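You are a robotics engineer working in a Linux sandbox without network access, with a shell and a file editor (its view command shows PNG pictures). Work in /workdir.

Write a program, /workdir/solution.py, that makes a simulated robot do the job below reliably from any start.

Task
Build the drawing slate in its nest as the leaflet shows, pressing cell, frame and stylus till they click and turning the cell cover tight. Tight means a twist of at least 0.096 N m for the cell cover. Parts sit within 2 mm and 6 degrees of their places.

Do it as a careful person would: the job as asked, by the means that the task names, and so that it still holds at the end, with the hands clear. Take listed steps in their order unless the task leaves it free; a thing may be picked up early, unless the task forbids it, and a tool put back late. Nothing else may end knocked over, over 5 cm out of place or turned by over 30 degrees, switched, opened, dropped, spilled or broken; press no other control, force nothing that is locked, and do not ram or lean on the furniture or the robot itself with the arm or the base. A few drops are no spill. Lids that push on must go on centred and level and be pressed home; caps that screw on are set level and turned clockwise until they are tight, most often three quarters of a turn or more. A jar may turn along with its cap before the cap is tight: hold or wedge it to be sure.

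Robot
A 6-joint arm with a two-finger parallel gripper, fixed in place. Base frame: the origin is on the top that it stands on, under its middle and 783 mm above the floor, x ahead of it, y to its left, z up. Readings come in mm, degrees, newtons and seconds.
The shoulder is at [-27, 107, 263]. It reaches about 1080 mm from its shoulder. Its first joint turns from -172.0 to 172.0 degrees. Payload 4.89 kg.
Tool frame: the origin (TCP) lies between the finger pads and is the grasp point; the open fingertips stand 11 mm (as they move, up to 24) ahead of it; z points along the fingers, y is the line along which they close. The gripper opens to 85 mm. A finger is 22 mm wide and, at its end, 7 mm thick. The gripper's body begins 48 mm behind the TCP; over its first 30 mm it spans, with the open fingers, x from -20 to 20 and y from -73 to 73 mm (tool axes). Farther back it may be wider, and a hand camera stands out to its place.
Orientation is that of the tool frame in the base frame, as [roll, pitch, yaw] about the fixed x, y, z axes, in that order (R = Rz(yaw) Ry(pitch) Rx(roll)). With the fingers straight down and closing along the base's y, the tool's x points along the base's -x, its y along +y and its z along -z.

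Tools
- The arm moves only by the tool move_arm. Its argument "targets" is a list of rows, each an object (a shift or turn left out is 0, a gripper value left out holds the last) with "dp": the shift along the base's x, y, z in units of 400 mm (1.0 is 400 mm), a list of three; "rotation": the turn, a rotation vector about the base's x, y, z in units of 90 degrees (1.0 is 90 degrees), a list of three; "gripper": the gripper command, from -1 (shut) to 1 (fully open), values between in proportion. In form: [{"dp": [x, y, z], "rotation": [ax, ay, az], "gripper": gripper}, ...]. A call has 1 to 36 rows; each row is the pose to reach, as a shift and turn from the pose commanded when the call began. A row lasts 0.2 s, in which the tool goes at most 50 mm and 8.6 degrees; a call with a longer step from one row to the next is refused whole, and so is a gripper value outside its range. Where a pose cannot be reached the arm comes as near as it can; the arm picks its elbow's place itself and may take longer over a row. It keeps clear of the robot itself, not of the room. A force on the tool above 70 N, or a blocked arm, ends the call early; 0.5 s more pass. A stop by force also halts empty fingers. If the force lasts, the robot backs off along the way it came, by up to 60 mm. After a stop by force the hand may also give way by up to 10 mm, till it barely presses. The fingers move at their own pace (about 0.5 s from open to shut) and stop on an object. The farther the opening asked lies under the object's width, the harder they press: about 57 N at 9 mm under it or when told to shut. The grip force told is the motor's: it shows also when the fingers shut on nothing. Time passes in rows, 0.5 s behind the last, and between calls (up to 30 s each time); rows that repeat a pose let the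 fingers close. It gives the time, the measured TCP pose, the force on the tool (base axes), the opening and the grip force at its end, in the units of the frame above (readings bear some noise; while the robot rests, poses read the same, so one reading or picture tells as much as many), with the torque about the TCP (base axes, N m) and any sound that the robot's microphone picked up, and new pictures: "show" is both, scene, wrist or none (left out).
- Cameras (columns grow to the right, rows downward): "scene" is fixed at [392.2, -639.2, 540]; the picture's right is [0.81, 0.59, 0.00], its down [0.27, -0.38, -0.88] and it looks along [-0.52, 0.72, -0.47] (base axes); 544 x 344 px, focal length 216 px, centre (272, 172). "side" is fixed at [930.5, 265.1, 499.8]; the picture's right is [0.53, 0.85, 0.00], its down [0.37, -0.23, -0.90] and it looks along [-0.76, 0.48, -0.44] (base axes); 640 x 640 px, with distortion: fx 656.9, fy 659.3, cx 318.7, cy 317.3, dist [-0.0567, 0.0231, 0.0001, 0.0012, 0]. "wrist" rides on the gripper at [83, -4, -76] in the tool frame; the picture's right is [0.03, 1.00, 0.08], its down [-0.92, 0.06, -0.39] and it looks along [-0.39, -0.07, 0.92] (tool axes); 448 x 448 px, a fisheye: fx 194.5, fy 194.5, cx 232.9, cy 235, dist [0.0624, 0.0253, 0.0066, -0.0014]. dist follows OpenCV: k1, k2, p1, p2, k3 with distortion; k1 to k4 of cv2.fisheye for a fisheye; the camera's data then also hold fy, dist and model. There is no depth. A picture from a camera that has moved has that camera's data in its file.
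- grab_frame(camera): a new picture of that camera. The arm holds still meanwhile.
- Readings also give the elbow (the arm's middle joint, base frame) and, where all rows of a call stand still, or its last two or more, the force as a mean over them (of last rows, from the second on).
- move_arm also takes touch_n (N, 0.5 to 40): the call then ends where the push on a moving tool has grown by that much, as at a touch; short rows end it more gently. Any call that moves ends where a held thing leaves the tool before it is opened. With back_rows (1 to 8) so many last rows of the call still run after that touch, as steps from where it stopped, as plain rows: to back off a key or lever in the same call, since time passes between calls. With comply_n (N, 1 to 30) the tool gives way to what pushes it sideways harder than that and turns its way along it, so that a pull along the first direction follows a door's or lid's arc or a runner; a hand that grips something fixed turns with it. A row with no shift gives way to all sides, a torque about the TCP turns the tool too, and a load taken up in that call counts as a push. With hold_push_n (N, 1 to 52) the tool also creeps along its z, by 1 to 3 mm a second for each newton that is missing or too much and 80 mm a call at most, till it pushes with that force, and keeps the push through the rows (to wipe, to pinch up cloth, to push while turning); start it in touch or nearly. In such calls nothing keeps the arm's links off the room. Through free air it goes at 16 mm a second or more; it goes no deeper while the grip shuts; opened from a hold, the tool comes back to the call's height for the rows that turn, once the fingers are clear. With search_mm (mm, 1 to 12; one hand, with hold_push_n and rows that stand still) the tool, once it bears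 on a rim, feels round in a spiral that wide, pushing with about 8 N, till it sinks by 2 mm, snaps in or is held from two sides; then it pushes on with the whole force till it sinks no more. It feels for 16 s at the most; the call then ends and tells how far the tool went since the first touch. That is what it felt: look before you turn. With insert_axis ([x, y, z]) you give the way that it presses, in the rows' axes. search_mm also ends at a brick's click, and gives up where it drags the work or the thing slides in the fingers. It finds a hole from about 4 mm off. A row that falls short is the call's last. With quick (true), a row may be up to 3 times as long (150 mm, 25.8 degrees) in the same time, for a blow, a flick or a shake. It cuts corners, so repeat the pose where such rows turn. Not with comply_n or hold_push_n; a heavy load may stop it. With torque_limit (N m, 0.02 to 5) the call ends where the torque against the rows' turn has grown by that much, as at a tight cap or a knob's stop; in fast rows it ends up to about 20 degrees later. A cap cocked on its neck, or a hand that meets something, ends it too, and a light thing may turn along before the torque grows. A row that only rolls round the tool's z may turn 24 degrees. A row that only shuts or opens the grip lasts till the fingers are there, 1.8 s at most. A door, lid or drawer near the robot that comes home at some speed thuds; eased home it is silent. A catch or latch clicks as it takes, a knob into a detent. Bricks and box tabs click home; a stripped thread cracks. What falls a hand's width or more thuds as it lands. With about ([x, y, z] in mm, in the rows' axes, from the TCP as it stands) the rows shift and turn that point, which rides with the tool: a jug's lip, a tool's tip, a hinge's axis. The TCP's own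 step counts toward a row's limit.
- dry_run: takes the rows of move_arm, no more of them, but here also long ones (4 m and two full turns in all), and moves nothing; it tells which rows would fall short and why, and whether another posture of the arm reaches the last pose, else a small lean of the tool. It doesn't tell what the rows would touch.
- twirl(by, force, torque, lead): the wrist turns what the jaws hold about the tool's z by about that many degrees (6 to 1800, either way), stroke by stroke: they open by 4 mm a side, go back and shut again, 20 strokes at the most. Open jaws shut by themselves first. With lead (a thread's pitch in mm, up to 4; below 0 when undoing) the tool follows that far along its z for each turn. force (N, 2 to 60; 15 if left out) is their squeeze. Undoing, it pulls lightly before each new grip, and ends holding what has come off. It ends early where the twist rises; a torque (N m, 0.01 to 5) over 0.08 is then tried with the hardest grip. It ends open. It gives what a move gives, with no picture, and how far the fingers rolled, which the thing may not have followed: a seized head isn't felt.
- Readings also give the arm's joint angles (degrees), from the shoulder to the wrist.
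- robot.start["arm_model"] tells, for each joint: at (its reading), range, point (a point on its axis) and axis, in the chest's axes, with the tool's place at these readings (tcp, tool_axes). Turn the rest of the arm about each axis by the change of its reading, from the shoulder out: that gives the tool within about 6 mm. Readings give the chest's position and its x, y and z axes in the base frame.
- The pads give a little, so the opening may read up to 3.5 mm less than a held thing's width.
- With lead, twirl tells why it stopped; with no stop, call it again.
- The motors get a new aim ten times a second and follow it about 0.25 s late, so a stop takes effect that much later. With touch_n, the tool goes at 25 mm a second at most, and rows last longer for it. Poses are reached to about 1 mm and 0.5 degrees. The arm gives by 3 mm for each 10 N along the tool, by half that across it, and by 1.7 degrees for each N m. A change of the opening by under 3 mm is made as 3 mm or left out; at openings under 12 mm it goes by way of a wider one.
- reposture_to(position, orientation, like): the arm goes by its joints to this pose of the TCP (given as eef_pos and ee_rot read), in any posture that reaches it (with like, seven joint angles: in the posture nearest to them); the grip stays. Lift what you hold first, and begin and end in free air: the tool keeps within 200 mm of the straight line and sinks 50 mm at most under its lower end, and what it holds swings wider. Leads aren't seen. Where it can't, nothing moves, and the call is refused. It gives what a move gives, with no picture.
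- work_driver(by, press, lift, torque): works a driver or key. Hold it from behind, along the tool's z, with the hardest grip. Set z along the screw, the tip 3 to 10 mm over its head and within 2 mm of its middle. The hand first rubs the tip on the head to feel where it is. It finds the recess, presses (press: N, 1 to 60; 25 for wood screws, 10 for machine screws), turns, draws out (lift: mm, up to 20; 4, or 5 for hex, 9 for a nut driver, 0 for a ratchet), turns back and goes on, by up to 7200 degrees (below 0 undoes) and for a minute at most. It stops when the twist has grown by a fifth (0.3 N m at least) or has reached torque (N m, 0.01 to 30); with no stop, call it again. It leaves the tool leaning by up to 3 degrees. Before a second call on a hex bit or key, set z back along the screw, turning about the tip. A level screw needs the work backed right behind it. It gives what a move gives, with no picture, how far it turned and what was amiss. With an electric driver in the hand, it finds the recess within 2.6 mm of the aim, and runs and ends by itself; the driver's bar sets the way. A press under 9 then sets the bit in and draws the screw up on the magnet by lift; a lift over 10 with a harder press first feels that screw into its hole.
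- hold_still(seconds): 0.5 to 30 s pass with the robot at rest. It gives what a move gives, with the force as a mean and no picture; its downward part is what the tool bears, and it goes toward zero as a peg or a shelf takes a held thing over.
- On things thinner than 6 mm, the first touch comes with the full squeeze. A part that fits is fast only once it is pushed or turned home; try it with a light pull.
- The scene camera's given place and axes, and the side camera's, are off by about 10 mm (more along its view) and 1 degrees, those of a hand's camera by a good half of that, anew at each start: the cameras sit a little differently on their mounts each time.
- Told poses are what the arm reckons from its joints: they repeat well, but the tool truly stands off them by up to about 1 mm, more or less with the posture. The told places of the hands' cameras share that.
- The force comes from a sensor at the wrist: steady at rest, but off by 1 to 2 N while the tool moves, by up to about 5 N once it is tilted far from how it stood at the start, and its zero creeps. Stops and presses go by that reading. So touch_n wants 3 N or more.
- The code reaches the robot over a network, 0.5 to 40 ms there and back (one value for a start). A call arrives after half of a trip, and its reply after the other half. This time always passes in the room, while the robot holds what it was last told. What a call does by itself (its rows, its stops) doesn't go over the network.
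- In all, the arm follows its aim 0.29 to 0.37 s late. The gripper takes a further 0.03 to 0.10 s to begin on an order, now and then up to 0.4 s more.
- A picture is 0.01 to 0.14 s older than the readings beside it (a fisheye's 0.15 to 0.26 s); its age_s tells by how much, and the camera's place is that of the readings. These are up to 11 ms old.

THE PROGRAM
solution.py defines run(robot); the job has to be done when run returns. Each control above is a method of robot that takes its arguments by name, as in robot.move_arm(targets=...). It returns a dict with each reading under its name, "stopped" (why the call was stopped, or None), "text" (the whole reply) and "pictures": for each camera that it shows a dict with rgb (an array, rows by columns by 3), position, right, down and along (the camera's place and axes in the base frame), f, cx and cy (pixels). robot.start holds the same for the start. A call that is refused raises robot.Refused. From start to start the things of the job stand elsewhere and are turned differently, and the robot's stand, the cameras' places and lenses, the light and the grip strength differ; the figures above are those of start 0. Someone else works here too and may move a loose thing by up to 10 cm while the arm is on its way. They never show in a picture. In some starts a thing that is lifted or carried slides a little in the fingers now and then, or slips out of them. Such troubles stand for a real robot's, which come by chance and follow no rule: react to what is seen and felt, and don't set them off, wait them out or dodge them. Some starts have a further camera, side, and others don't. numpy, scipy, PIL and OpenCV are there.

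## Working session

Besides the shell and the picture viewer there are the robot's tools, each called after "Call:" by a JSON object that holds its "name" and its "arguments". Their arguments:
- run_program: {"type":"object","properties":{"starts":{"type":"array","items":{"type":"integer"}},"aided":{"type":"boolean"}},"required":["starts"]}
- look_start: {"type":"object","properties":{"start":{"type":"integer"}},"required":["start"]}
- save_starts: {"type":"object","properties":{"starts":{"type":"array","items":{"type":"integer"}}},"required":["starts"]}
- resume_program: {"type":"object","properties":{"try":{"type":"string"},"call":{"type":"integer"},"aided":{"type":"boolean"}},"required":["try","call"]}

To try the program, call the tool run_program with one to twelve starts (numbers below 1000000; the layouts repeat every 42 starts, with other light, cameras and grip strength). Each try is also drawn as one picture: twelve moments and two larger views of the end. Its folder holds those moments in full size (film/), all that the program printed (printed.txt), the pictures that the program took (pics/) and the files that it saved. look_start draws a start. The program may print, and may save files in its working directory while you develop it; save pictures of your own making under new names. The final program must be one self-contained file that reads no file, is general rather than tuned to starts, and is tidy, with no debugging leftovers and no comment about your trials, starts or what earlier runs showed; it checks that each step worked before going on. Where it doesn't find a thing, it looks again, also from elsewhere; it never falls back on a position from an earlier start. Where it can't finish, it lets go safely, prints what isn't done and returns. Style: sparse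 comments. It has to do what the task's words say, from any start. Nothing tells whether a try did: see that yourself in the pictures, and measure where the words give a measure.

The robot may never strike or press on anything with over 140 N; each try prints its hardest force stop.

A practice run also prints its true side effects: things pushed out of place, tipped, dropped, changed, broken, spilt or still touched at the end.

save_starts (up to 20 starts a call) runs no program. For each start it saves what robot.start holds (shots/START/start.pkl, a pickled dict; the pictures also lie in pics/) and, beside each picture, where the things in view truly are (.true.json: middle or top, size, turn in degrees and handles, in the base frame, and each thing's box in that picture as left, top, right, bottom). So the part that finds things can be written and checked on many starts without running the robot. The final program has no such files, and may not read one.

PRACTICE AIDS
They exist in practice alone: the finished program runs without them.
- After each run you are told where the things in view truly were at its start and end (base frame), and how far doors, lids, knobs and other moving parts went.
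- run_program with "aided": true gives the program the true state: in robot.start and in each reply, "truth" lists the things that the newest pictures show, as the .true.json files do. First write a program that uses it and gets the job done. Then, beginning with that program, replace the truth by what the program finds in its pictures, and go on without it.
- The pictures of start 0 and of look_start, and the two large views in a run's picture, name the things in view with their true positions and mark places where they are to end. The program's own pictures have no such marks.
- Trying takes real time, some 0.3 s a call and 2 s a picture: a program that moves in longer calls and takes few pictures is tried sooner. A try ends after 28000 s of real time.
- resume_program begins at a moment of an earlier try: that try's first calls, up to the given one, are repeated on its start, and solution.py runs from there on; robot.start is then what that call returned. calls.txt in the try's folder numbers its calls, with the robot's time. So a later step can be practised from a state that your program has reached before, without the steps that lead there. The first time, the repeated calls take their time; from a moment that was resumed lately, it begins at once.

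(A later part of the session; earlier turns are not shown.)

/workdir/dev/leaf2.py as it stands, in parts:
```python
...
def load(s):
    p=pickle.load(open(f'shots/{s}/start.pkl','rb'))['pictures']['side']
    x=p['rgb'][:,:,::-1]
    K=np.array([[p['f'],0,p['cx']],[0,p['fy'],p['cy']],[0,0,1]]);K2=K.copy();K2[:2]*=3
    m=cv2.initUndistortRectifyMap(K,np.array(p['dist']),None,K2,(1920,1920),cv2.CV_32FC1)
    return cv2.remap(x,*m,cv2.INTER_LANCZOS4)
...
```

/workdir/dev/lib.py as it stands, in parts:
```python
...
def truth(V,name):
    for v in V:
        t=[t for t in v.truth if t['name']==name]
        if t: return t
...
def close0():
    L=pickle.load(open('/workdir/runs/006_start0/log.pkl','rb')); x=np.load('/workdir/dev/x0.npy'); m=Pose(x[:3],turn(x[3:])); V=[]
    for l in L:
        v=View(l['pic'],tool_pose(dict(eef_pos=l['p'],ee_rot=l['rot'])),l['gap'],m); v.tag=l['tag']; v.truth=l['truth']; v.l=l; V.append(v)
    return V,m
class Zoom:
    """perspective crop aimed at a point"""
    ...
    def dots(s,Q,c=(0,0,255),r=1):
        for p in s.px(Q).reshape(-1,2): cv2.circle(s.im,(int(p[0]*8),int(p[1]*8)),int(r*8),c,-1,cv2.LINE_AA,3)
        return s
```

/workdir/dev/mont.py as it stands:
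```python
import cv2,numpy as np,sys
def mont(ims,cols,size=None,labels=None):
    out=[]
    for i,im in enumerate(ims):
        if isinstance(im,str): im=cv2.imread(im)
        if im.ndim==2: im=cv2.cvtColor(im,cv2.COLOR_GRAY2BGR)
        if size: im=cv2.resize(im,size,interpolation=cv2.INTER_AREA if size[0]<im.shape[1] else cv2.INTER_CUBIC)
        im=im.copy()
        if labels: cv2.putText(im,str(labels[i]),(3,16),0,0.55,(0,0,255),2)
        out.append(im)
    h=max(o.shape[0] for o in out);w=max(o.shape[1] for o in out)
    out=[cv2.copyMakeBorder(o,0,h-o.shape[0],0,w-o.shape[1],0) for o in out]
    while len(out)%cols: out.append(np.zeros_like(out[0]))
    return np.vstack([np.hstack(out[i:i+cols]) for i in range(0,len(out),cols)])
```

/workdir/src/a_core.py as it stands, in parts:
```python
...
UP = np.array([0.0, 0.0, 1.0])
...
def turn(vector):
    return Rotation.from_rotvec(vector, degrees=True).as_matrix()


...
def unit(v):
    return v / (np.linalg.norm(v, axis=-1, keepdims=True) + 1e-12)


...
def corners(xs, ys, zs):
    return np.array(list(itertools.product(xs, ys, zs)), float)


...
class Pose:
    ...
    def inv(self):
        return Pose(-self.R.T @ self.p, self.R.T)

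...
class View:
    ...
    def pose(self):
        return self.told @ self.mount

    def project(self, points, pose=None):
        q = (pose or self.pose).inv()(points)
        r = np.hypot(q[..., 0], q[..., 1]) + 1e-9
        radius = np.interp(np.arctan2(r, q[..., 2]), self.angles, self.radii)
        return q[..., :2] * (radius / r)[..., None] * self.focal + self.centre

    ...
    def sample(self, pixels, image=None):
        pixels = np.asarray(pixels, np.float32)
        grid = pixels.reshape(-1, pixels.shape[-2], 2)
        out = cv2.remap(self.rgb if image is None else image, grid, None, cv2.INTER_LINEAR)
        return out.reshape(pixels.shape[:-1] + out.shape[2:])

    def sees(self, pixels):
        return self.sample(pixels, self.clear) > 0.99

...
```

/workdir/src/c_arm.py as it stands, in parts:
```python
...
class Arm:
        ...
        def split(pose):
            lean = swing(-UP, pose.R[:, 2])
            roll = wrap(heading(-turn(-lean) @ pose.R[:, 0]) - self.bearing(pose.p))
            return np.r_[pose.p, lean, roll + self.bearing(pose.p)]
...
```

View /workdir/v/a.png

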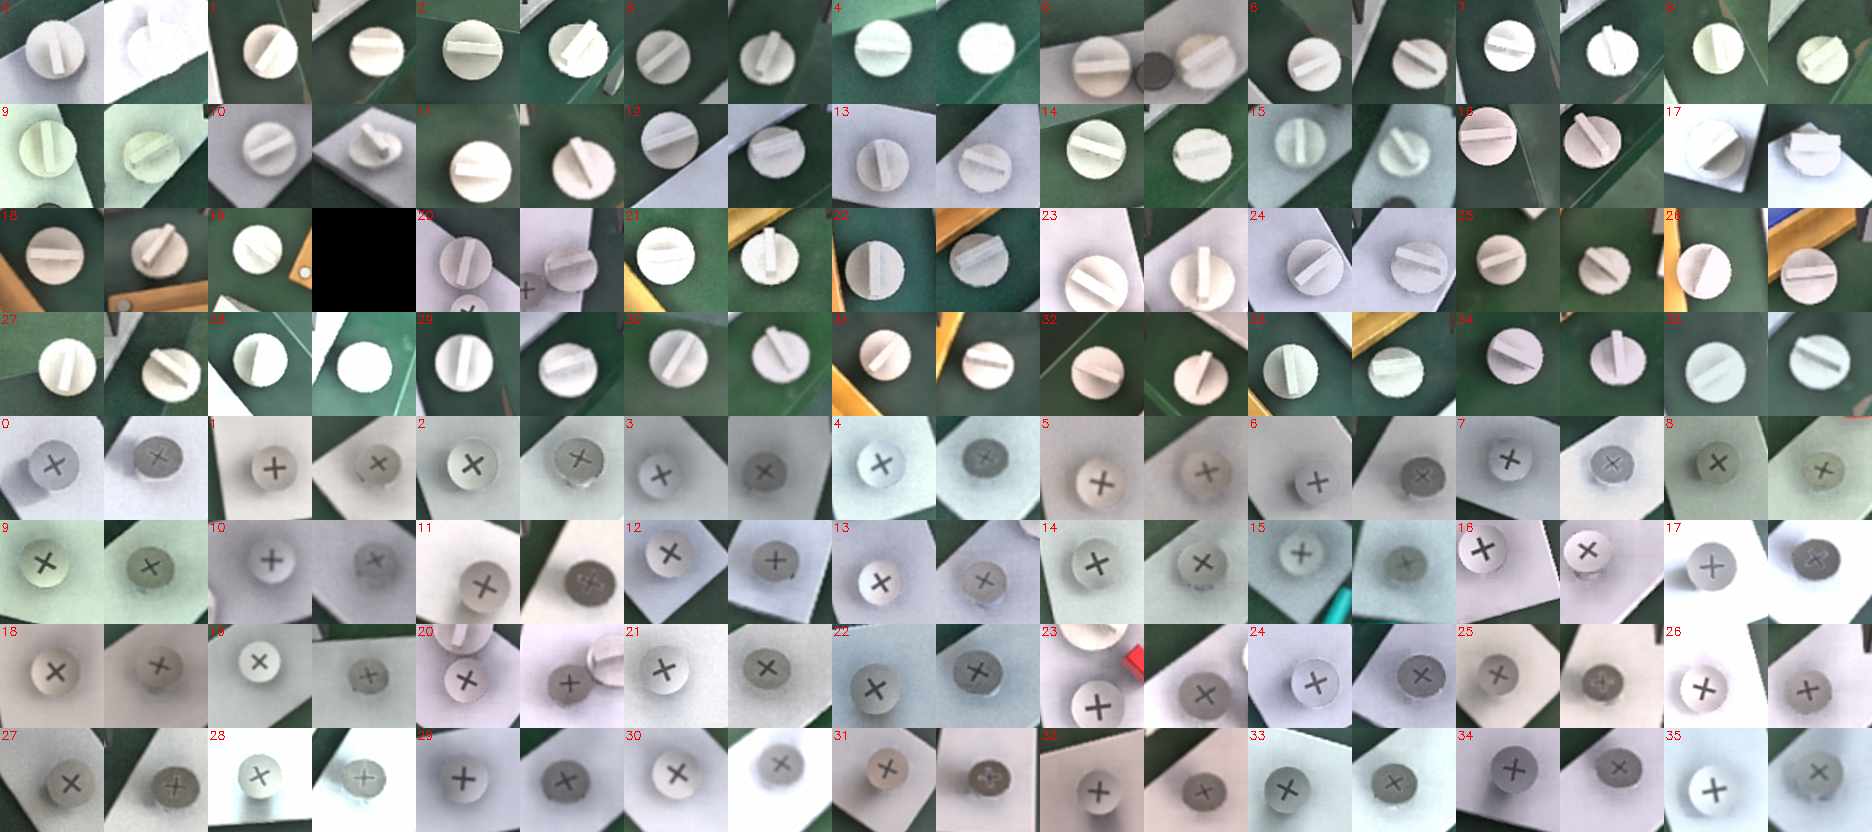

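```bash
cd /workdir && cat > src/b1_fit.py <<'E'
# ---------------------------------------------------------------- fitting shapes to pictures

class Shape:
    """Points along edges, each with its tangent and the normals of the two faces that meet there."""

    def __init__(self, edges, sharp, solids=()):
        self.edges, self.sharp, self.solids = edges, sharp, list(solids)

    def __add__(self, other):
        return Shape(np.r_[self.edges, other.edges], np.r_[self.sharp, other.sharp], self.solids + other.solids)

    def at(self, p=(0, 0, 0), R=np.eye(3), scale=1.0):
        edges = self.edges @ R.T
        edges[:, 0] = edges[:, 0] * scale + p
        return Shape(edges, self.sharp, [(n @ R.T, d * scale + n @ R.T @ p) for n, d in self.solids])

    def shown(self, eye):
        """Which edges are seen from there, and which of them belong to the outline."""
        points = self.edges[:, 0]
        rays = eye - points
        front = np.einsum("nfi,ni->nf", self.edges[:, 2:], unit(rays))
        outline = front.prod(1) < 0
        seen = outline | self.sharp & (front.min(1) > 0.2)
        for normals, offsets in self.solids:
            speed, room = rays @ normals.T + 1e-9, offsets - 0.1 - points @ normals.T
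            enter = np.where(speed < 0, room / speed, 0).max(1, initial=0)
            seen &= enter > np.where(speed > 0, room / speed, 1).min(1)
        return seen, outline


def oblong(length, width, radius=0.0, step=2.0):
    """Anticlockwise outline of a rectangle with rounded corners."""
    knots = []
    for quarter, side in enumerate(((1, 1), (-1, 1), (-1, -1), (1, -1))):
        angles = (quarter + np.linspace(0, 1, 9)) * np.pi / 2
        knots += list((np.array([length, width]) / 2 - radius) * side + radius * np.c_[np.cos(angles), np.sin(angles)])
    return np.vstack([np.linspace(a, b, int(np.ceil(np.linalg.norm(b - a) / step - 1e-6)), endpoint=False)
                      for a, b in zip(knots, knots[1:] + knots[:1])])


def circle(diameter):
    return oblong(diameter, diameter, diameter / 2)


def loft(outline, heights, insets=0.0, solid=True, hole=False, sharp=False):
    """An upright body, or a hole, whose outline is drawn in by so much at each height."""
    ahead = unit(np.roll(outline, -1, 0) - outline) @ [[0, -1], [1, 0]]
    behind = np.roll(ahead, 1, 0)
    mitre = (ahead + behind) / (1 + (ahead * behind).sum(1, keepdims=True))
    rings = np.array([np.c_[outline - inset * mitre, np.full(len(outline), z)]
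                      for z, inset in zip(heights, np.broadcast_to(insets, len(heights)))])
    along, rise = np.roll(rings, -1, 1) - rings, np.diff(rings, axis=0)
    walls = unit(np.cross(along[:-1], rise)) * (-1 if hole else 1)
    faces = np.r_[walls[:1] * 0 - UP, walls, walls[:1] * 0 + UP]
    edges = [np.stack([rings + along / 2, unit(along), faces[:-1], faces[1:]], -2).reshape(-1, 4, 3)]
    for ring, up, wall in zip(rings, rise, walls):
        count = int(np.ceil(up[0, 2] / 2.5))
        edges += [np.stack([ring + up * (i + 0.5) / count, unit(up), wall, np.roll(wall, 1, 0)], 1) for i in range(count)]
    edges = np.vstack(edges)
    bend = (edges[:, 2] * edges[:, 3]).sum(1)
    planes = np.unique(np.round(faces.reshape(-1, 3), 4), axis=0)
    solids = [(planes, (rings.reshape(-1, 3) @ planes.T).max(0))] if solid and not hole else []
    return Shape(edges[bend < 0.9999], sharp & (bend[bend < 0.9999] < 0.5), solids)


def find_edges(view, shape, reach, inside=None):
    """Looks across each visible edge for the step in the picture that belongs to it."""
    seen, outline = shape.shown(view.pose.p)
    points, tangents = shape.edges[:, 0], shape.edges[:, 1]
    pixels = view.project(points)
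    along = unit(view.project(points + 0.3 * tangents) - pixels)
    across = along @ [[0, -1], [1, 0]]
    across *= np.sign(((view.project(points + 0.3 * shape.edges[:, 2:].sum(1)) - pixels) * across).sum(1))[:, None]
    index = np.flatnonzero(seen & view.sees(pixels + 2 * across) & view.sees(pixels - 2 * across))
    if len(index) < 4:
        return index[:0], pixels[:0], across[:0], np.zeros(0)
    pixels, along, across = pixels[index], along[index], across[index]
    offsets = np.arange(-reach - 1.5, reach + 1.51, 0.5)
    lines = pixels[:, None] + offsets[:, None] * across[:, None]
    colours = sum(view.sample(lines + side * along[:, None]) for side in (-0.8, 0, 0.8)) / 3
    steps = np.linalg.norm(colours[:, 4:-0 or None] - colours[:, :-4] + colours[:, 3:-1] - colours[:, 1:-3], axis=2) / 3
    before, step, after = steps[:, :-2], steps[:, 1:-1], steps[:, 2:]
    worth = (step >= before) * (step > after) * step ** 2 / (step ** 2 + 36)
    if inside is not None:
        inner, outer = (inside(view.sample(lines[:, 3:-3] + side * across[:, None])) for side in (-1.8, 2.5))
        worth *= np.where(outline[index, None], (0.1 + 0.9 * inner) * (1 - 0.8 * outer), 1)
    best = (worth * step ** 0.5 * np.exp(-0.7 * (offsets[3:-3] / reach) ** 2)).argmax(1)
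    before, step, after, worth = (x[np.arange(len(best)), best] for x in (before, step, after, worth))
    offset = offsets[3 + best] + 0.25 * np.clip((after - before) / (2 * step - before - after + 1e-6), -1, 1)
    return index, pixels + offset[:, None] * across, across, worth


def fit(views, build, spread, inside=None, reaches=(4, 3, 2, 1.5)):
    """Finds the numbers, each within about its spread of zero, for which build's shape matches the views.

    Also gives, for each view, the share of the shape's edges that were found in it."""
    spread, x = np.asarray(spread, float), np.zeros(len(spread))
    free, bloom = np.flatnonzero(spread), 0.0
    for reach in reaches:
        shape = build(x)
        found = [find_edges(view, shape, reach, inside) for view in views]
        worth = np.concatenate([f[3] for f in found])

        def misses(y):
            points = build(y).edges[:, 0]
            return np.concatenate([((v.project(points[f[0]]) - f[1]) * f[2]).sum(1) for v, f in zip(views, found)])
        miss = misses(x)
        slopes = np.array([(misses(x + 0.01 * spread * np.eye(len(x))[i]) - miss) * 100 for i in free] + [miss * 0 + 0.2]).T
        prior, change = np.r_[x[free] / spread[free], 0], np.r_[np.zeros(len(free)), bloom]
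        for tolerance in np.geomspace(reach / 2, reach / 4, 6):
            weight = 6 * worth / (1 + ((miss + slopes @ change) / tolerance) ** 2) ** 2
            change = -np.linalg.solve(slopes.T * weight @ slopes + np.eye(len(prior)), slopes.T @ (weight * miss) + prior)
        x[free] += change[:-1] * spread[free]
        bloom = change[-1]
    build(x)
    hits = np.split(worth * np.exp(-((miss + slopes @ change) / 0.8) ** 2), np.cumsum([len(f[0]) for f in found])[:-1])
    return x, np.array([hit.sum() / (len(hit) + 2) for hit in hits])


E
sed -i 's/4:-0 or None/4:/' src/b1_fit.py
cat > /tmp/t.py <<'E'
import sys; sys.path.insert(0,'dev')
from lib import *
V,m=close0()
print(truth(V,'slate back'))
S=Pose([155,695,5],turn([0,0,97]))
ims=[]
for i in (0,5,9,12,14,17):
    v=V[i]; print(i,S.inv()(v.pose.p))
for i in range(20): print(i,S.inv()(V[i].pose.p).round(),end='')
ims=[Zoom(V[i],S([0,0,5]),210,620,up=S.R[:,1] if i<10 else None).im for i in (12,14,16,17,18,19)]
cv2.imwrite('v/a.png',mont(ims,3))
E
python /tmp/t.py
```

```text
[{'name': 'slate back', 'centre': [155.0, 695.0, 12.0], 'size': [151.0, 92.0, 13.0], 'yaw': 97.0, 'tilt': 0, 'foot_top_z': [5.0, 18.0]}]
0 [ -9.59  37.03 135.64]
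5 [-50.73 -54.56  79.02]
9 [-48.29 -38.61  79.03]
12 [-64.53   0.76  78.62]
14 [-87.87  39.42  78.42]
17 [-49.05  54.4   78.33]
0 [-10.  37. 136.]1 [-35.  27. 136.]2 [-47.   1. 136.]3 [-37. -25. 136.]4 [-11. -36. 136.]5 [-51. -55.  79.]6 [-10. -54.  79.]7 [ 34. -54.  78.]8 [-88. -38.  79.]9 [-48. -39.  79.]10 [11. -8. 78.]11 [-104.    1.   79.]12 [-65.   1.  79.]13 [ 8.  1. 79.]14 [-88.  39.  78.]15 [-47.  39.  78.]16 [12.  9. 79.]17 [-49.  54.  78.]18 [-9. 55. 78.]19 [36. 55. 78.]
```

View /workdir/v/a.png

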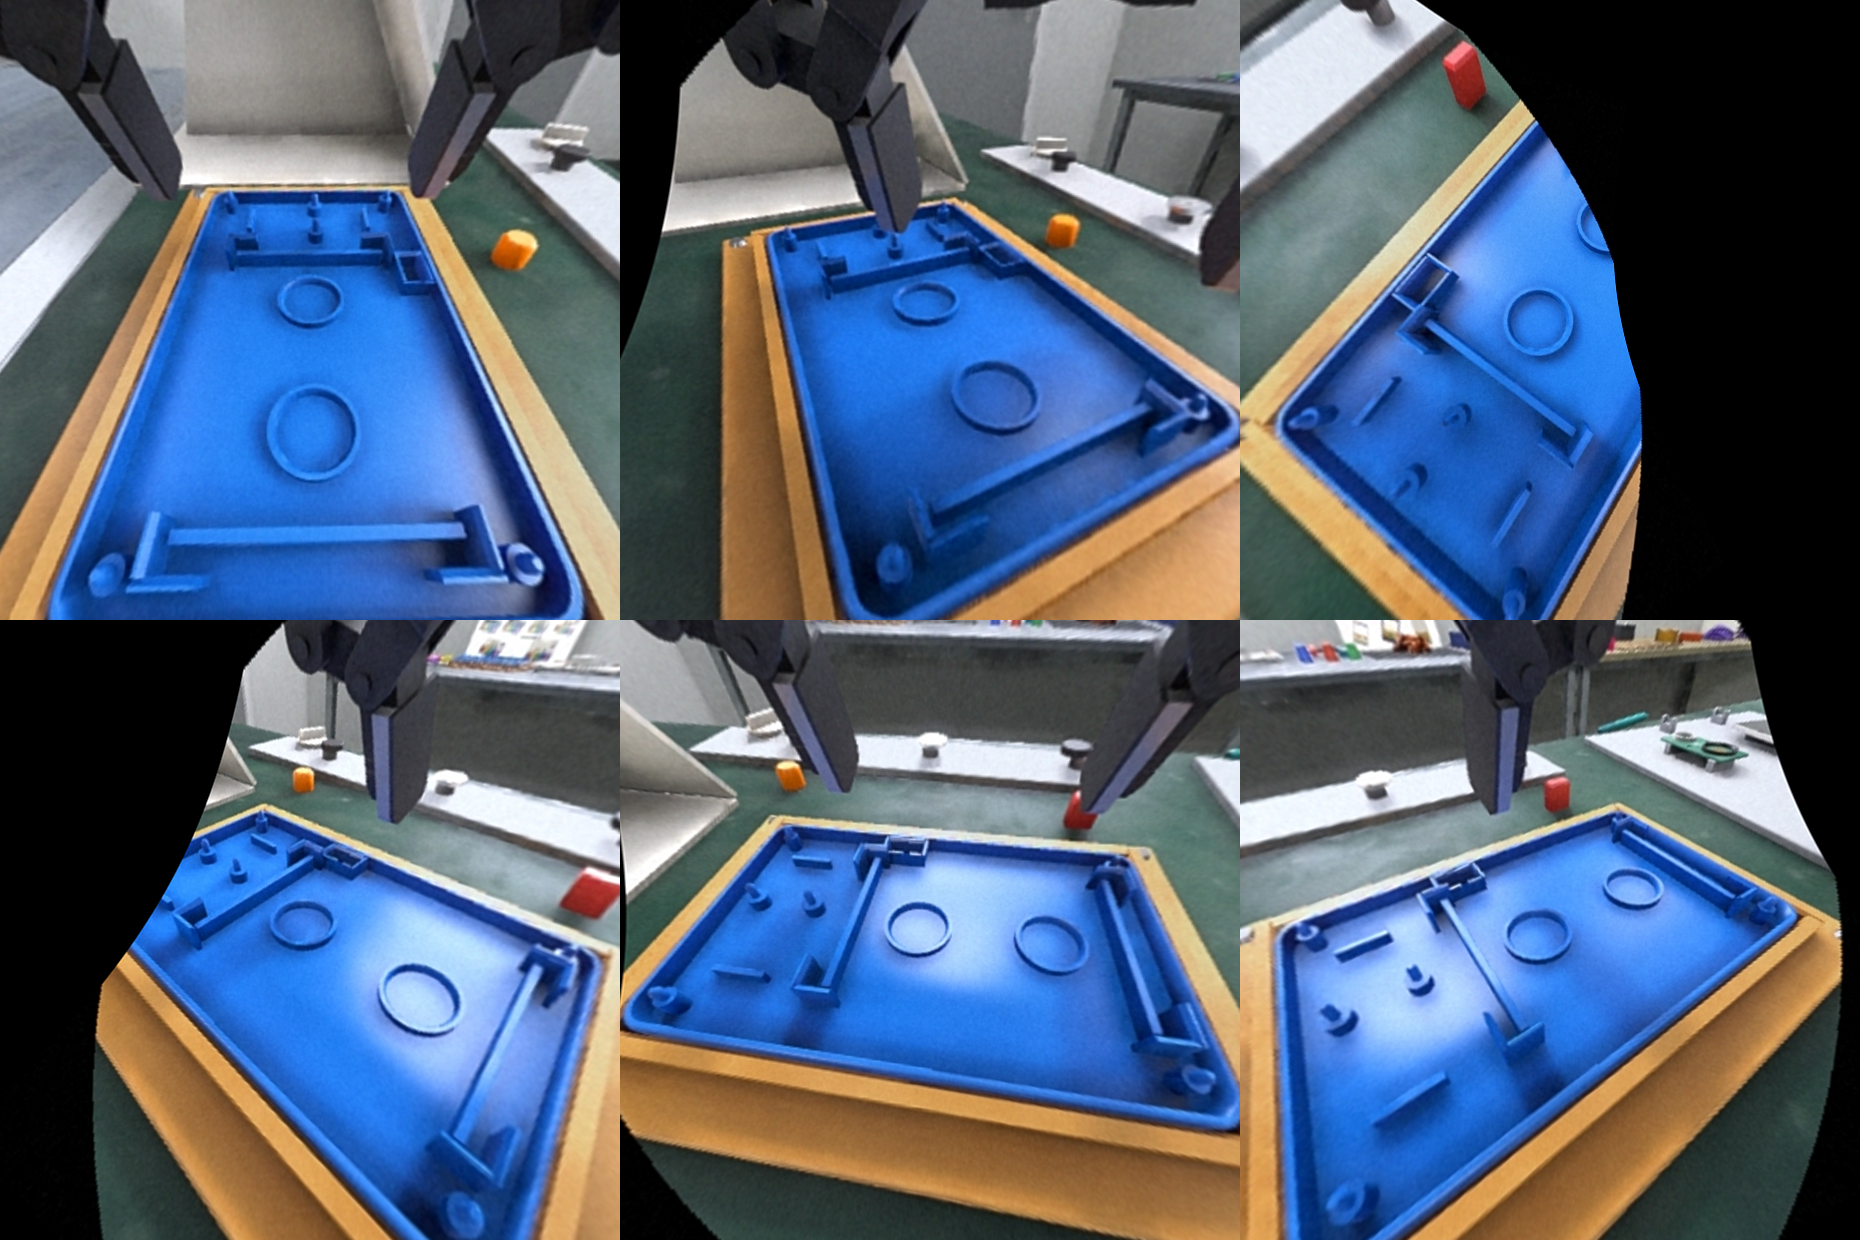

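```bash
cd /workdir && cat > dev/geo.py <<'E'
import sys; sys.path.insert(0,'/workdir/dev')
from lib import *
class NS(dict):
    __getattr__=dict.__getitem__
_ob=oblong
def rect(l,w,l0,w0,r=0): return _ob(l0,w0,r)*[l/l0,w/w0]
def circ(d,d0): return circle(d0)*d/d0
def prism(o,z0,z1,**k):
    s=loft(o,(0,2),sharp=True,**k); e=s.edges.copy(); e[:,0,2]=z0+e[:,0,2]/2*(z1-z0)
    sol=[(n,np.where(n[:,2]>.9,z1,np.where(n[:,2]<-.9,-z0,d))) for n,d in s.solids]
    return Shape(e,s.sharp,sol)
def pfit(views,model,P,reaches=(4,3,2,1.5),inside=None):
    names=list(P); x0=np.array([P[n][0] for n in names],float)
    b=lambda x: model(NS(zip(names,x0+x)))
    x,q=fit(views,b,[P[n][1] for n in names],inside,reaches)
    r=NS(zip(names,x0+x)); print(' '.join(f'{n}={r[n]:.2f}' for n in names if P[n][1]),'q',q.round(2))
    return r,b(x)
def over(v,shape,P,size,n=500,up=None,r=.8):
    z=Zoom(v,P,size,n,up); seen,o=shape.shown(v.pose.p)
    return z.dots(shape.edges[seen&o,0],(0,0,255),r).dots(shape.edges[seen&~o,0],(0,255,255),r).im
def backmodel(p):
    k=1.005
    s=prism(rect(p.L,p.W,150,92,7),0,p.H,solid=False); keep=s.edges[:,0,2]>p.H-.1; s=Shape(s.edges[keep],s.sharp[keep])
    s+=prism(rect(p.L-2*p.t,p.W-2*p.t,146,88,5),p.fl,p.H,hole=True)
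    for x in (p.m1,p.m2):
        s+=(prism(circ(p.od,23),p.fl,p.rh,solid=False)+prism(circ(p.id,20),p.fl,p.rh,hole=True)).at([x,p.my,0])
    for x in (p.r1,p.r2): s+=prism(rect(p.rw,56,2,56),p.fl,p.ribh).at([x,0,0])
    for sx in (-1,1):
        for sy in (-1,1):
            s+=prism(rect(9,p.bt,9,2),p.fl,p.bh).at([p.sx+sx*(p.bx-4),sy*(p.by+p.bt/2),0])
            s+=prism(rect(p.bt,9,2,9),p.fl,p.bh).at([p.sx+sx*(p.bx+p.bt/2),sy*(p.by-4),0])
    for x in (p.p1,p.p2): s+=(prism(circ(p.pd,6),p.fl,p.ph)+prism(circ(p.pd2,3),p.ph,p.ph2)).at([x,p.py,0])
    for y in (p.s1,p.s2): s+=prism(rect(p.sl,p.sw,14,2),p.fl,p.sh).at([p.sxx,y,0])
    s+=(prism(rect(p.kl+2*p.kt,p.kw+2*p.kt,18,11),p.fl,p.kh,solid=False)+prism(rect(p.kl,p.kw,16,9),p.fl,p.kh,hole=True)).at([p.kx,p.ky,0])
    return s.at([p.x,p.y,p.z],turn([p.a,p.b,0])@turn([0,0,p.yaw]),k)
E
cat > /tmp/t.py <<'E'
from geo import *
V,m=close0(); V=V[:20]; x0=np.load('dev/x0.npy')
P=dict(x=(155,1),y=(695,1),z=(5,1),a=(0,.2),b=(0,.2),yaw=(97,1),L=(150,1),W=(92,1),H=(10,2),t=(2,.5),fl=(2,0),m1=(-39,1),m2=(5,1),my=(0,1),od=(23,1),id=(20.2,1),rh=(4.5,1),r1=(-61,1),r2=(27,1),rw=(2,.5),ribh=(8,1),bt=(1.6,.3),bh=(11,1),sx=(-17,1),bx=(49,1),by=(30,1),
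 p1=(42,1),p2=(63,1),py=(-2.5,1),pd=(6,1),pd2=(2.6,.5),ph=(5,1),ph2=(9,1),s1=(26,1),s2=(-26,1),sl=(14,1),sw=(2,.5),sh=(5,1),sxx=(53,1),kl=(16,1),kw=(9,1),kt=(1.2,.3),kh=(8,2),kx=(18,1),ky=(-38,1))
for i in range(6): P[f'c{i}']=(x0[i],(.5,.5,.01,.2,.2,.2)[i])
def model(p):
    m.p=np.array([p.c0,p.c1,p.c2]); m.R=turn([p.c3,p.c4,p.c5]); return backmodel(p)
r,s=pfit(V,model,P,(4,3,3,2,2,1.5,1.5))
S=Pose([r.x,r.y,r.z],turn([0,0,r.yaw]))
cv2.imwrite('v/a.png',mont([over(V[i],s,S(c),90,620,S.R[:,1]) for i,c in ((7,[40,-20,5]),(10,[35,-20,5]),(19,[45,10,5]),(13,[40,0,5]),(12,[-50,0,5]),(6,[10,-25,5]))],3))
E
time PYTHONPATH=dev python /tmp/t.py
```

```text
Traceback (most recent call last):
  File "/tmp/t.py", line 1, in <module>
    from geo import *
  File "/workdir/dev/geo.py", line 2, in <module>
    from lib import *
  File "/workdir/dev/lib.py", line 3, in <module>
    from mont import mont
  File "/workdir/dev/mont.py", line 1, in <module>
    import cv2,numpy as np,sys
ModuleNotFoundError: No module named 'cv2'

real	0m0.034s
user	0m0.029s
sys	0m0.004s
```

View /workdir/v/a.png

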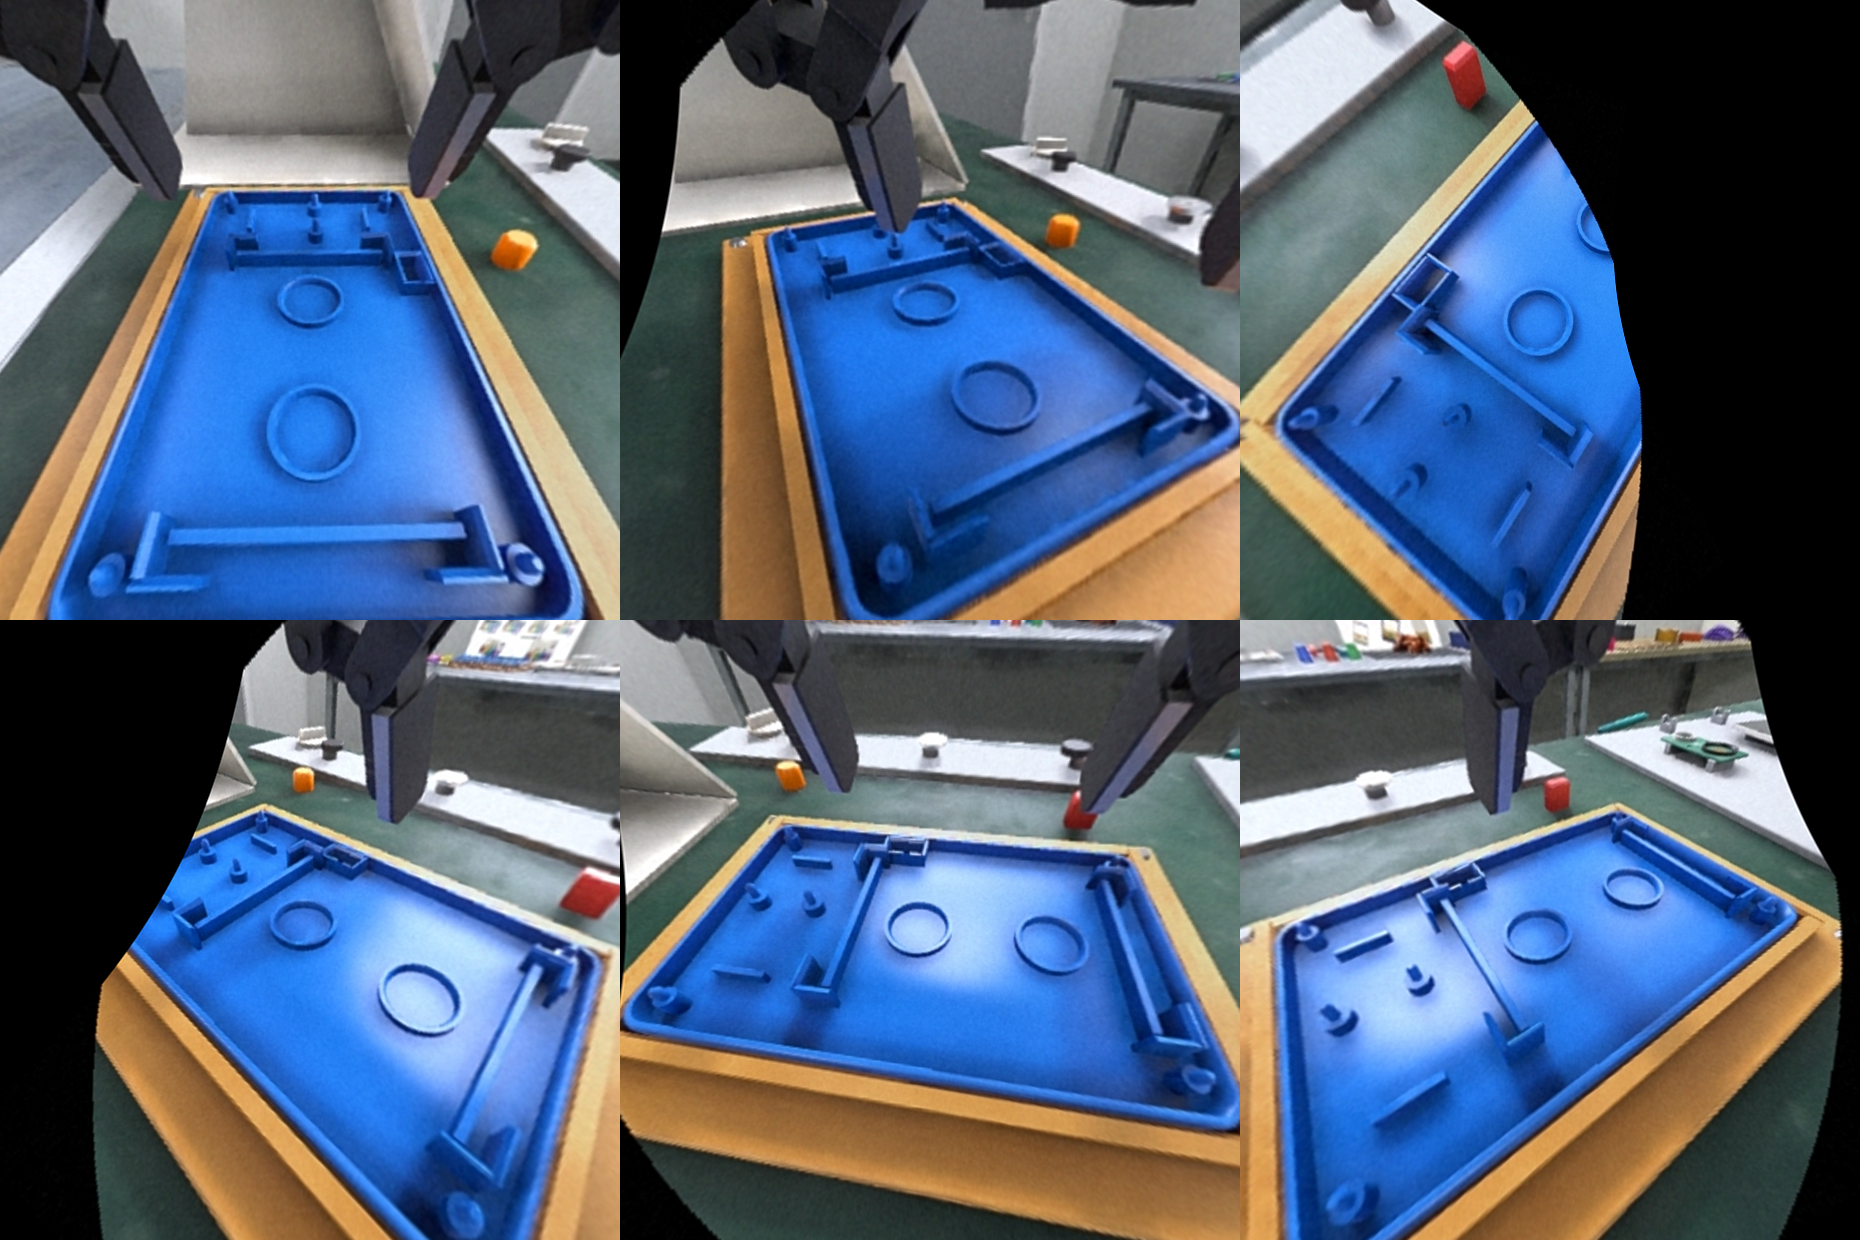

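```bash
cd /workdir && cp /tmp/t.py dev/t.py && time python dev/t.py
```

```text
x=154.81 y=694.59 z=4.66 a=0.18 b=-0.15 yaw=97.36 L=151.27 W=93.05 H=8.32 t=1.29 m1=-39.46 m2=4.59 my=-0.54 od=21.36 id=21.85 rh=4.79 r1=-60.59 r2=25.43 rw=0.36 ribh=7.85 bt=1.06 bh=11.60 sx=-17.31 bx=48.50 by=30.07 p1=43.05 p2=64.09 py=-3.64 pd=6.04 pd2=2.32 ph=2.06 ph2=7.19 s1=25.89 s2=-26.69 sl=14.97 sw=0.13 sh=5.77 sxx=53.90 kl=17.59 kw=10.12 kt=0.40 kh=7.75 kx=17.47 ky=-39.11 c0=1.23 c1=-2.68 c2=5.19 c3=0.08 c4=0.14 c5=0.08 q [0.55 0.59 0.59 0.54 0.46 0.49 0.5  0.44 0.57 0.55 0.38 0.59 0.56 0.51 0.55 0.52 0.48 0.52 0.52 0.52]
real	0m10.469s
user	0m11.307s
sys	0m0.247s
```

```bash
cd /workdir && python - <<'E'
s=open('src/b1_fit.py').read()
s=s.replace('''    steps = np.linalg.norm(colours[:, 4:] - colours[:, :-4] + colours[:, 3:-1] - colours[:, 1:-3], axis=2) / 3
''','''    steps = (colours[:, :-4] + colours[:, 1:-3] - colours[:, 3:-1] - colours[:, 4:]) / 3
    steps = np.linalg.norm(steps, axis=2) * (np.einsum("nsc,nc->ns", steps, shape.tone[index]) >= 0)
''')
s=s.replace('''    def __init__(self, edges, sharp, solids=()):
        self.edges, self.sharp, self.solids = edges, sharp, list(solids)
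''','''    def __init__(self, edges, traits, solids=()):
        self.edges, self.traits, self.solids = edges, traits, list(solids)
        self.sharp, self.tone = traits[:, 0] > 0, traits[:, 1:]

    def only(self, test):
        keep = test(*self.edges[:, 0].T)
        return Shape(self.edges[keep], self.traits[keep], self.solids)
''')
s=s.replace("np.r_[self.sharp, other.sharp]","np.r_[self.traits, other.traits]").replace("Shape(edges, self.sharp, [","Shape(edges, self.traits, [")
s=s.replace("hole=False, sharp=False):","hole=False, sharp=False, tone=(0, 0, 0)):")
s=s.replace("    return Shape(edges[bend < 0.9999], sharp & (bend[bend < 0.9999] < 0.5), solids)","    traits = np.c_[sharp & (bend < 0.5), np.tile(tone, (len(bend), 1))]\n    return Shape(edges[bend < 0.9999], traits[bend < 0.9999], solids)")
open('src/b1_fit.py','w').write(s)
s=open('dev/geo.py').read()
s=s.replace("s=loft(o,(0,2),sharp=True,**k);","s=loft(o,(0,2),sharp=True,**{'tone':(1,1,1),**k}); s=s.only(lambda x,y,z:(z>1.9)|full);").replace("def prism(o,z0,z1,**k)","def prism(o,z0,z1,full=False,**k)").replace("Shape(e,s.sharp,sol)","Shape(e,s.traits,sol)")
s=s.replace("solid=False); keep=s.edges[:,0,2]>p.H-.1; s=Shape(s.edges[keep],s.sharp[keep])","solid=False,tone=(-.3,0,1))")
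open('dev/geo.py','w').write(s)
E
sed -i 's/H=(10,2)/H=(9,1)/' dev/t.py; time python dev/t.py
```

```text
x=155.37 y=695.18 z=4.56 a=0.12 b=-0.01 yaw=97.47 L=149.75 W=91.56 H=8.48 t=1.72 m1=-40.07 m2=4.03 my=-0.01 od=22.99 id=20.54 rh=5.51 r1=-61.08 r2=24.94 rw=2.18 ribh=8.95 bt=0.76 bh=13.12 sx=-18.05 bx=49.39 by=30.32 p1=41.05 p2=62.12 py=-2.48 pd=0.37 pd2=-0.20 ph=1.10 ph2=7.08 s1=25.92 s2=-26.24 sl=15.71 sw=1.83 sh=6.60 sxx=53.11 kl=16.06 kw=8.84 kt=0.89 kh=8.92 kx=16.03 ky=-37.74 c0=1.37 c1=-3.21 c2=5.19 c3=-0.03 c4=0.15 c5=-0.02 q [0.68 0.72 0.66 0.62 0.67 0.46 0.54 0.38 0.57 0.58 0.73 0.53 0.64 0.73 0.43 0.43 0.63 0.58 0.54 0.51]
real	0m9.718s
user	0m10.523s
sys	0m0.161s
```

View /workdir/v/a.png

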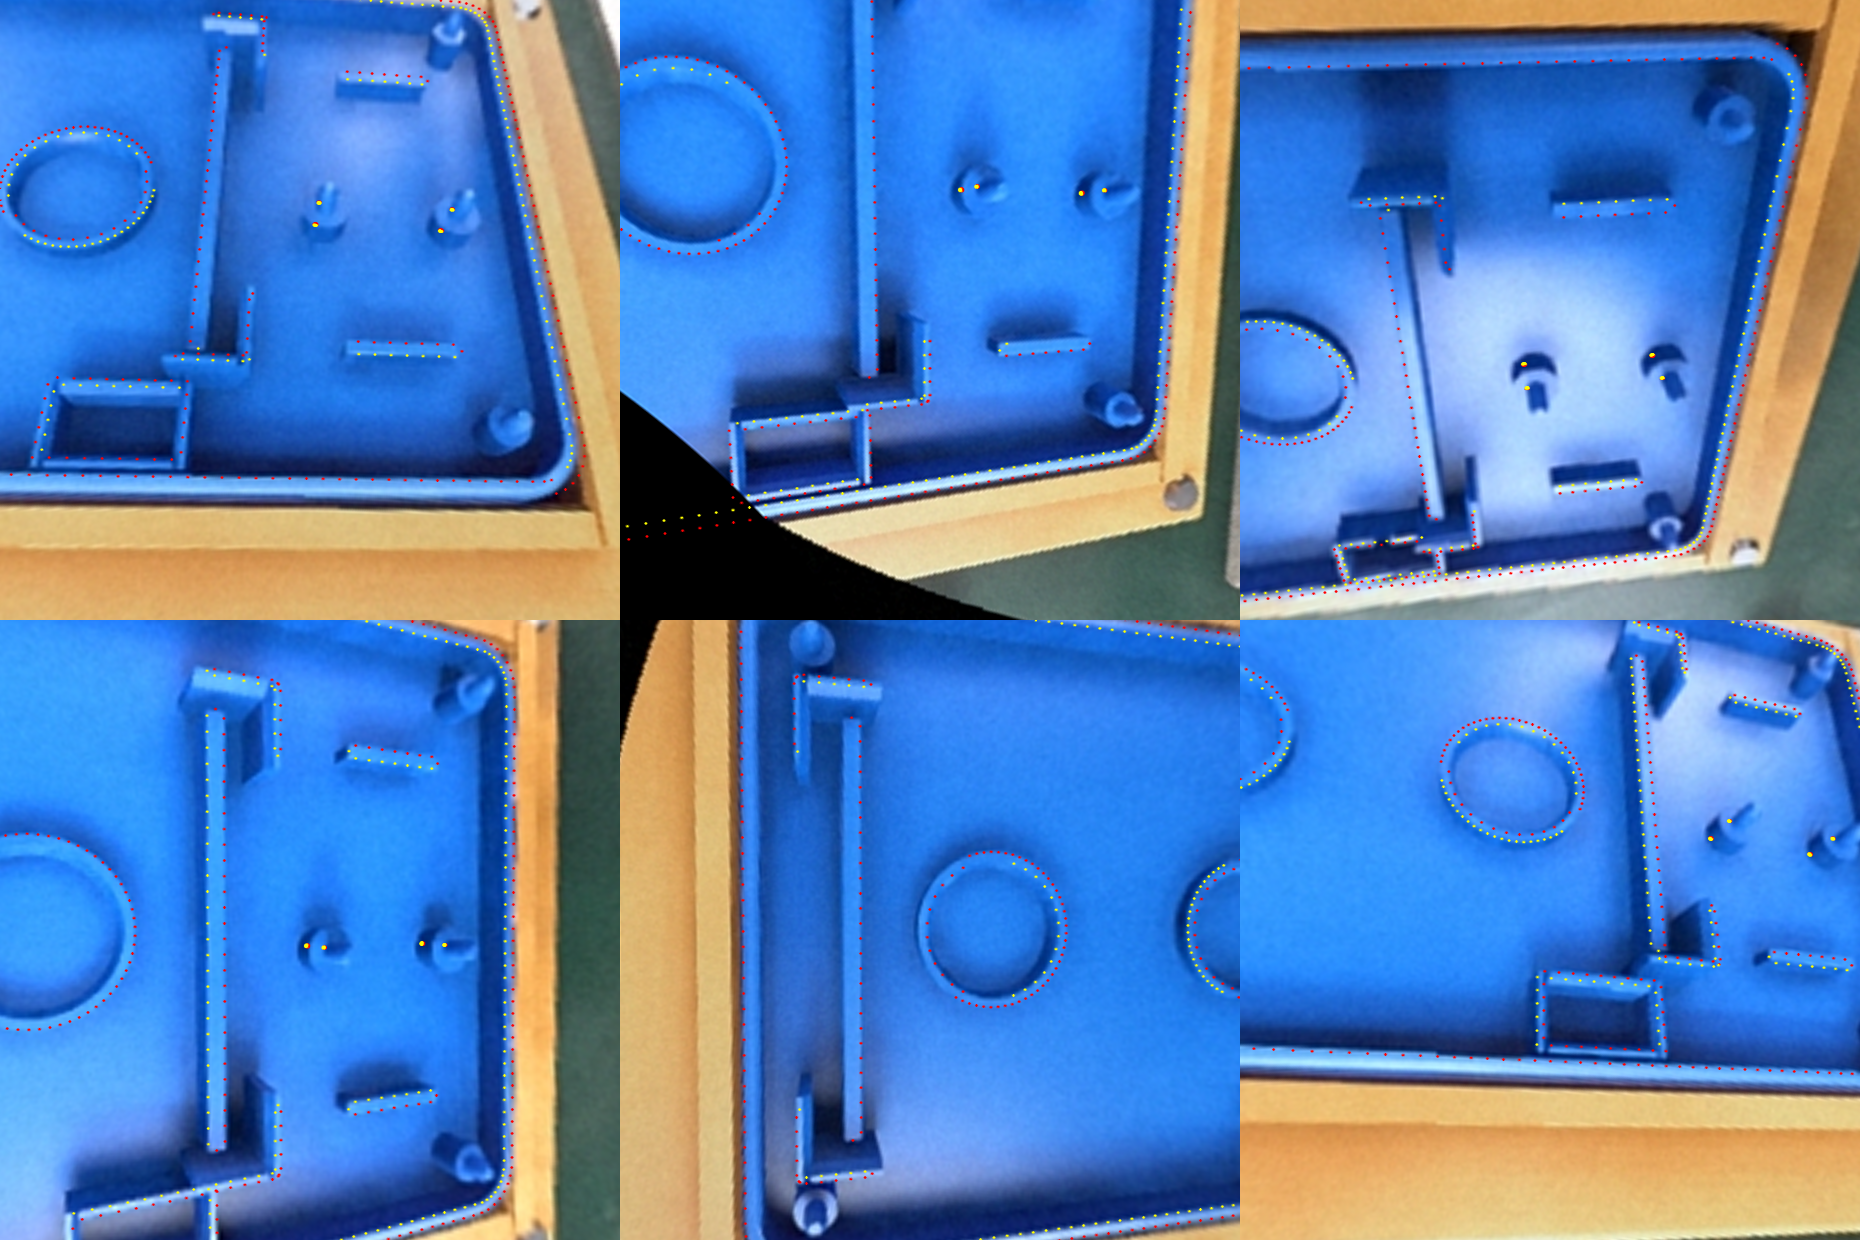

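```bash
cd /workdir
python - <<'E'
import numpy as np
np.save('/workdir/dev/x0.npy',[1.37,-3.21,5.19,-0.03,0.15,-0.02])
E
cat > dev/t.py <<'E'
from geo import *
V,m=close0(); ims=[]
for n,i,sz in (('lock slider',20,30),('round magnet',24,36),('coin cell',28,36),('erase key',32,30),('cell cover',36,44),('slate circuit board',40,80)):
    t=truth(V[i:i+4],n); 
    c=min((x['centre'] for x in t),key=lambda c:np.linalg.norm(np.mean([v.pose.p for v in V[i:i+4]],0)-c))
    ims+=[Zoom(v,c,sz,230).im for v in V[i:i+4]]
    print(n,t)
cv2.imwrite('v/a.png',mont(ims,8))
E
python dev/t.py
```

```text
lock slider [{'name': 'lock slider', 'centre': [256.0, 639.0, 6.0], 'size': [14.0, 7.0, 17.0], 'yaw': 97.0, 'tilt': 0, 'foot_top_z': [-3.0, 14.0]}]
round magnet [{'name': 'round magnet', 'centre': [321.0, 643.0, 13.0], 'size': [18.0, 18.0, 5.0], 'yaw': -79.0, 'tilt': 0, 'foot_top_z': [11.0, 16.0]}, {'name': 'round magnet', 'centre': [302.0, 838.0, 13.0], 'size': [18.0, 18.0, 5.0], 'yaw': -101.0, 'tilt': 0, 'foot_top_z': [11.0, 16.0]}]
coin cell [{'name': 'coin cell', 'centre': [310.0, 737.0, 12.0], 'size': [20.0, 20.0, 3.0], 'yaw': -89.0, 'tilt': 0, 'foot_top_z': [11.0, 14.0]}]
erase key [{'name': 'erase key', 'centre': [253.0, 816.0, 3.0], 'size': [14.0, 14.0, 13.0], 'yaw': -140.0, 'tilt': 0, 'foot_top_z': [-3.0, 10.0]}]
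cell cover [{'name': 'cell cover', 'centre': [315.0, 877.0, 10.0], 'size': [29.0, 28.0, 14.0], 'yaw': -15.0, 'tilt': 0, 'foot_top_z': [3.0, 17.0]}]
slate circuit board [{'name': 'slate circuit board', 'centre': [272.0, 504.0, 13.0], 'size': [30.0, 62.0, 5.0], 'yaw': 92.0, 'tilt': 0, 'foot_top_z': [11.0, 16.0]}]
```

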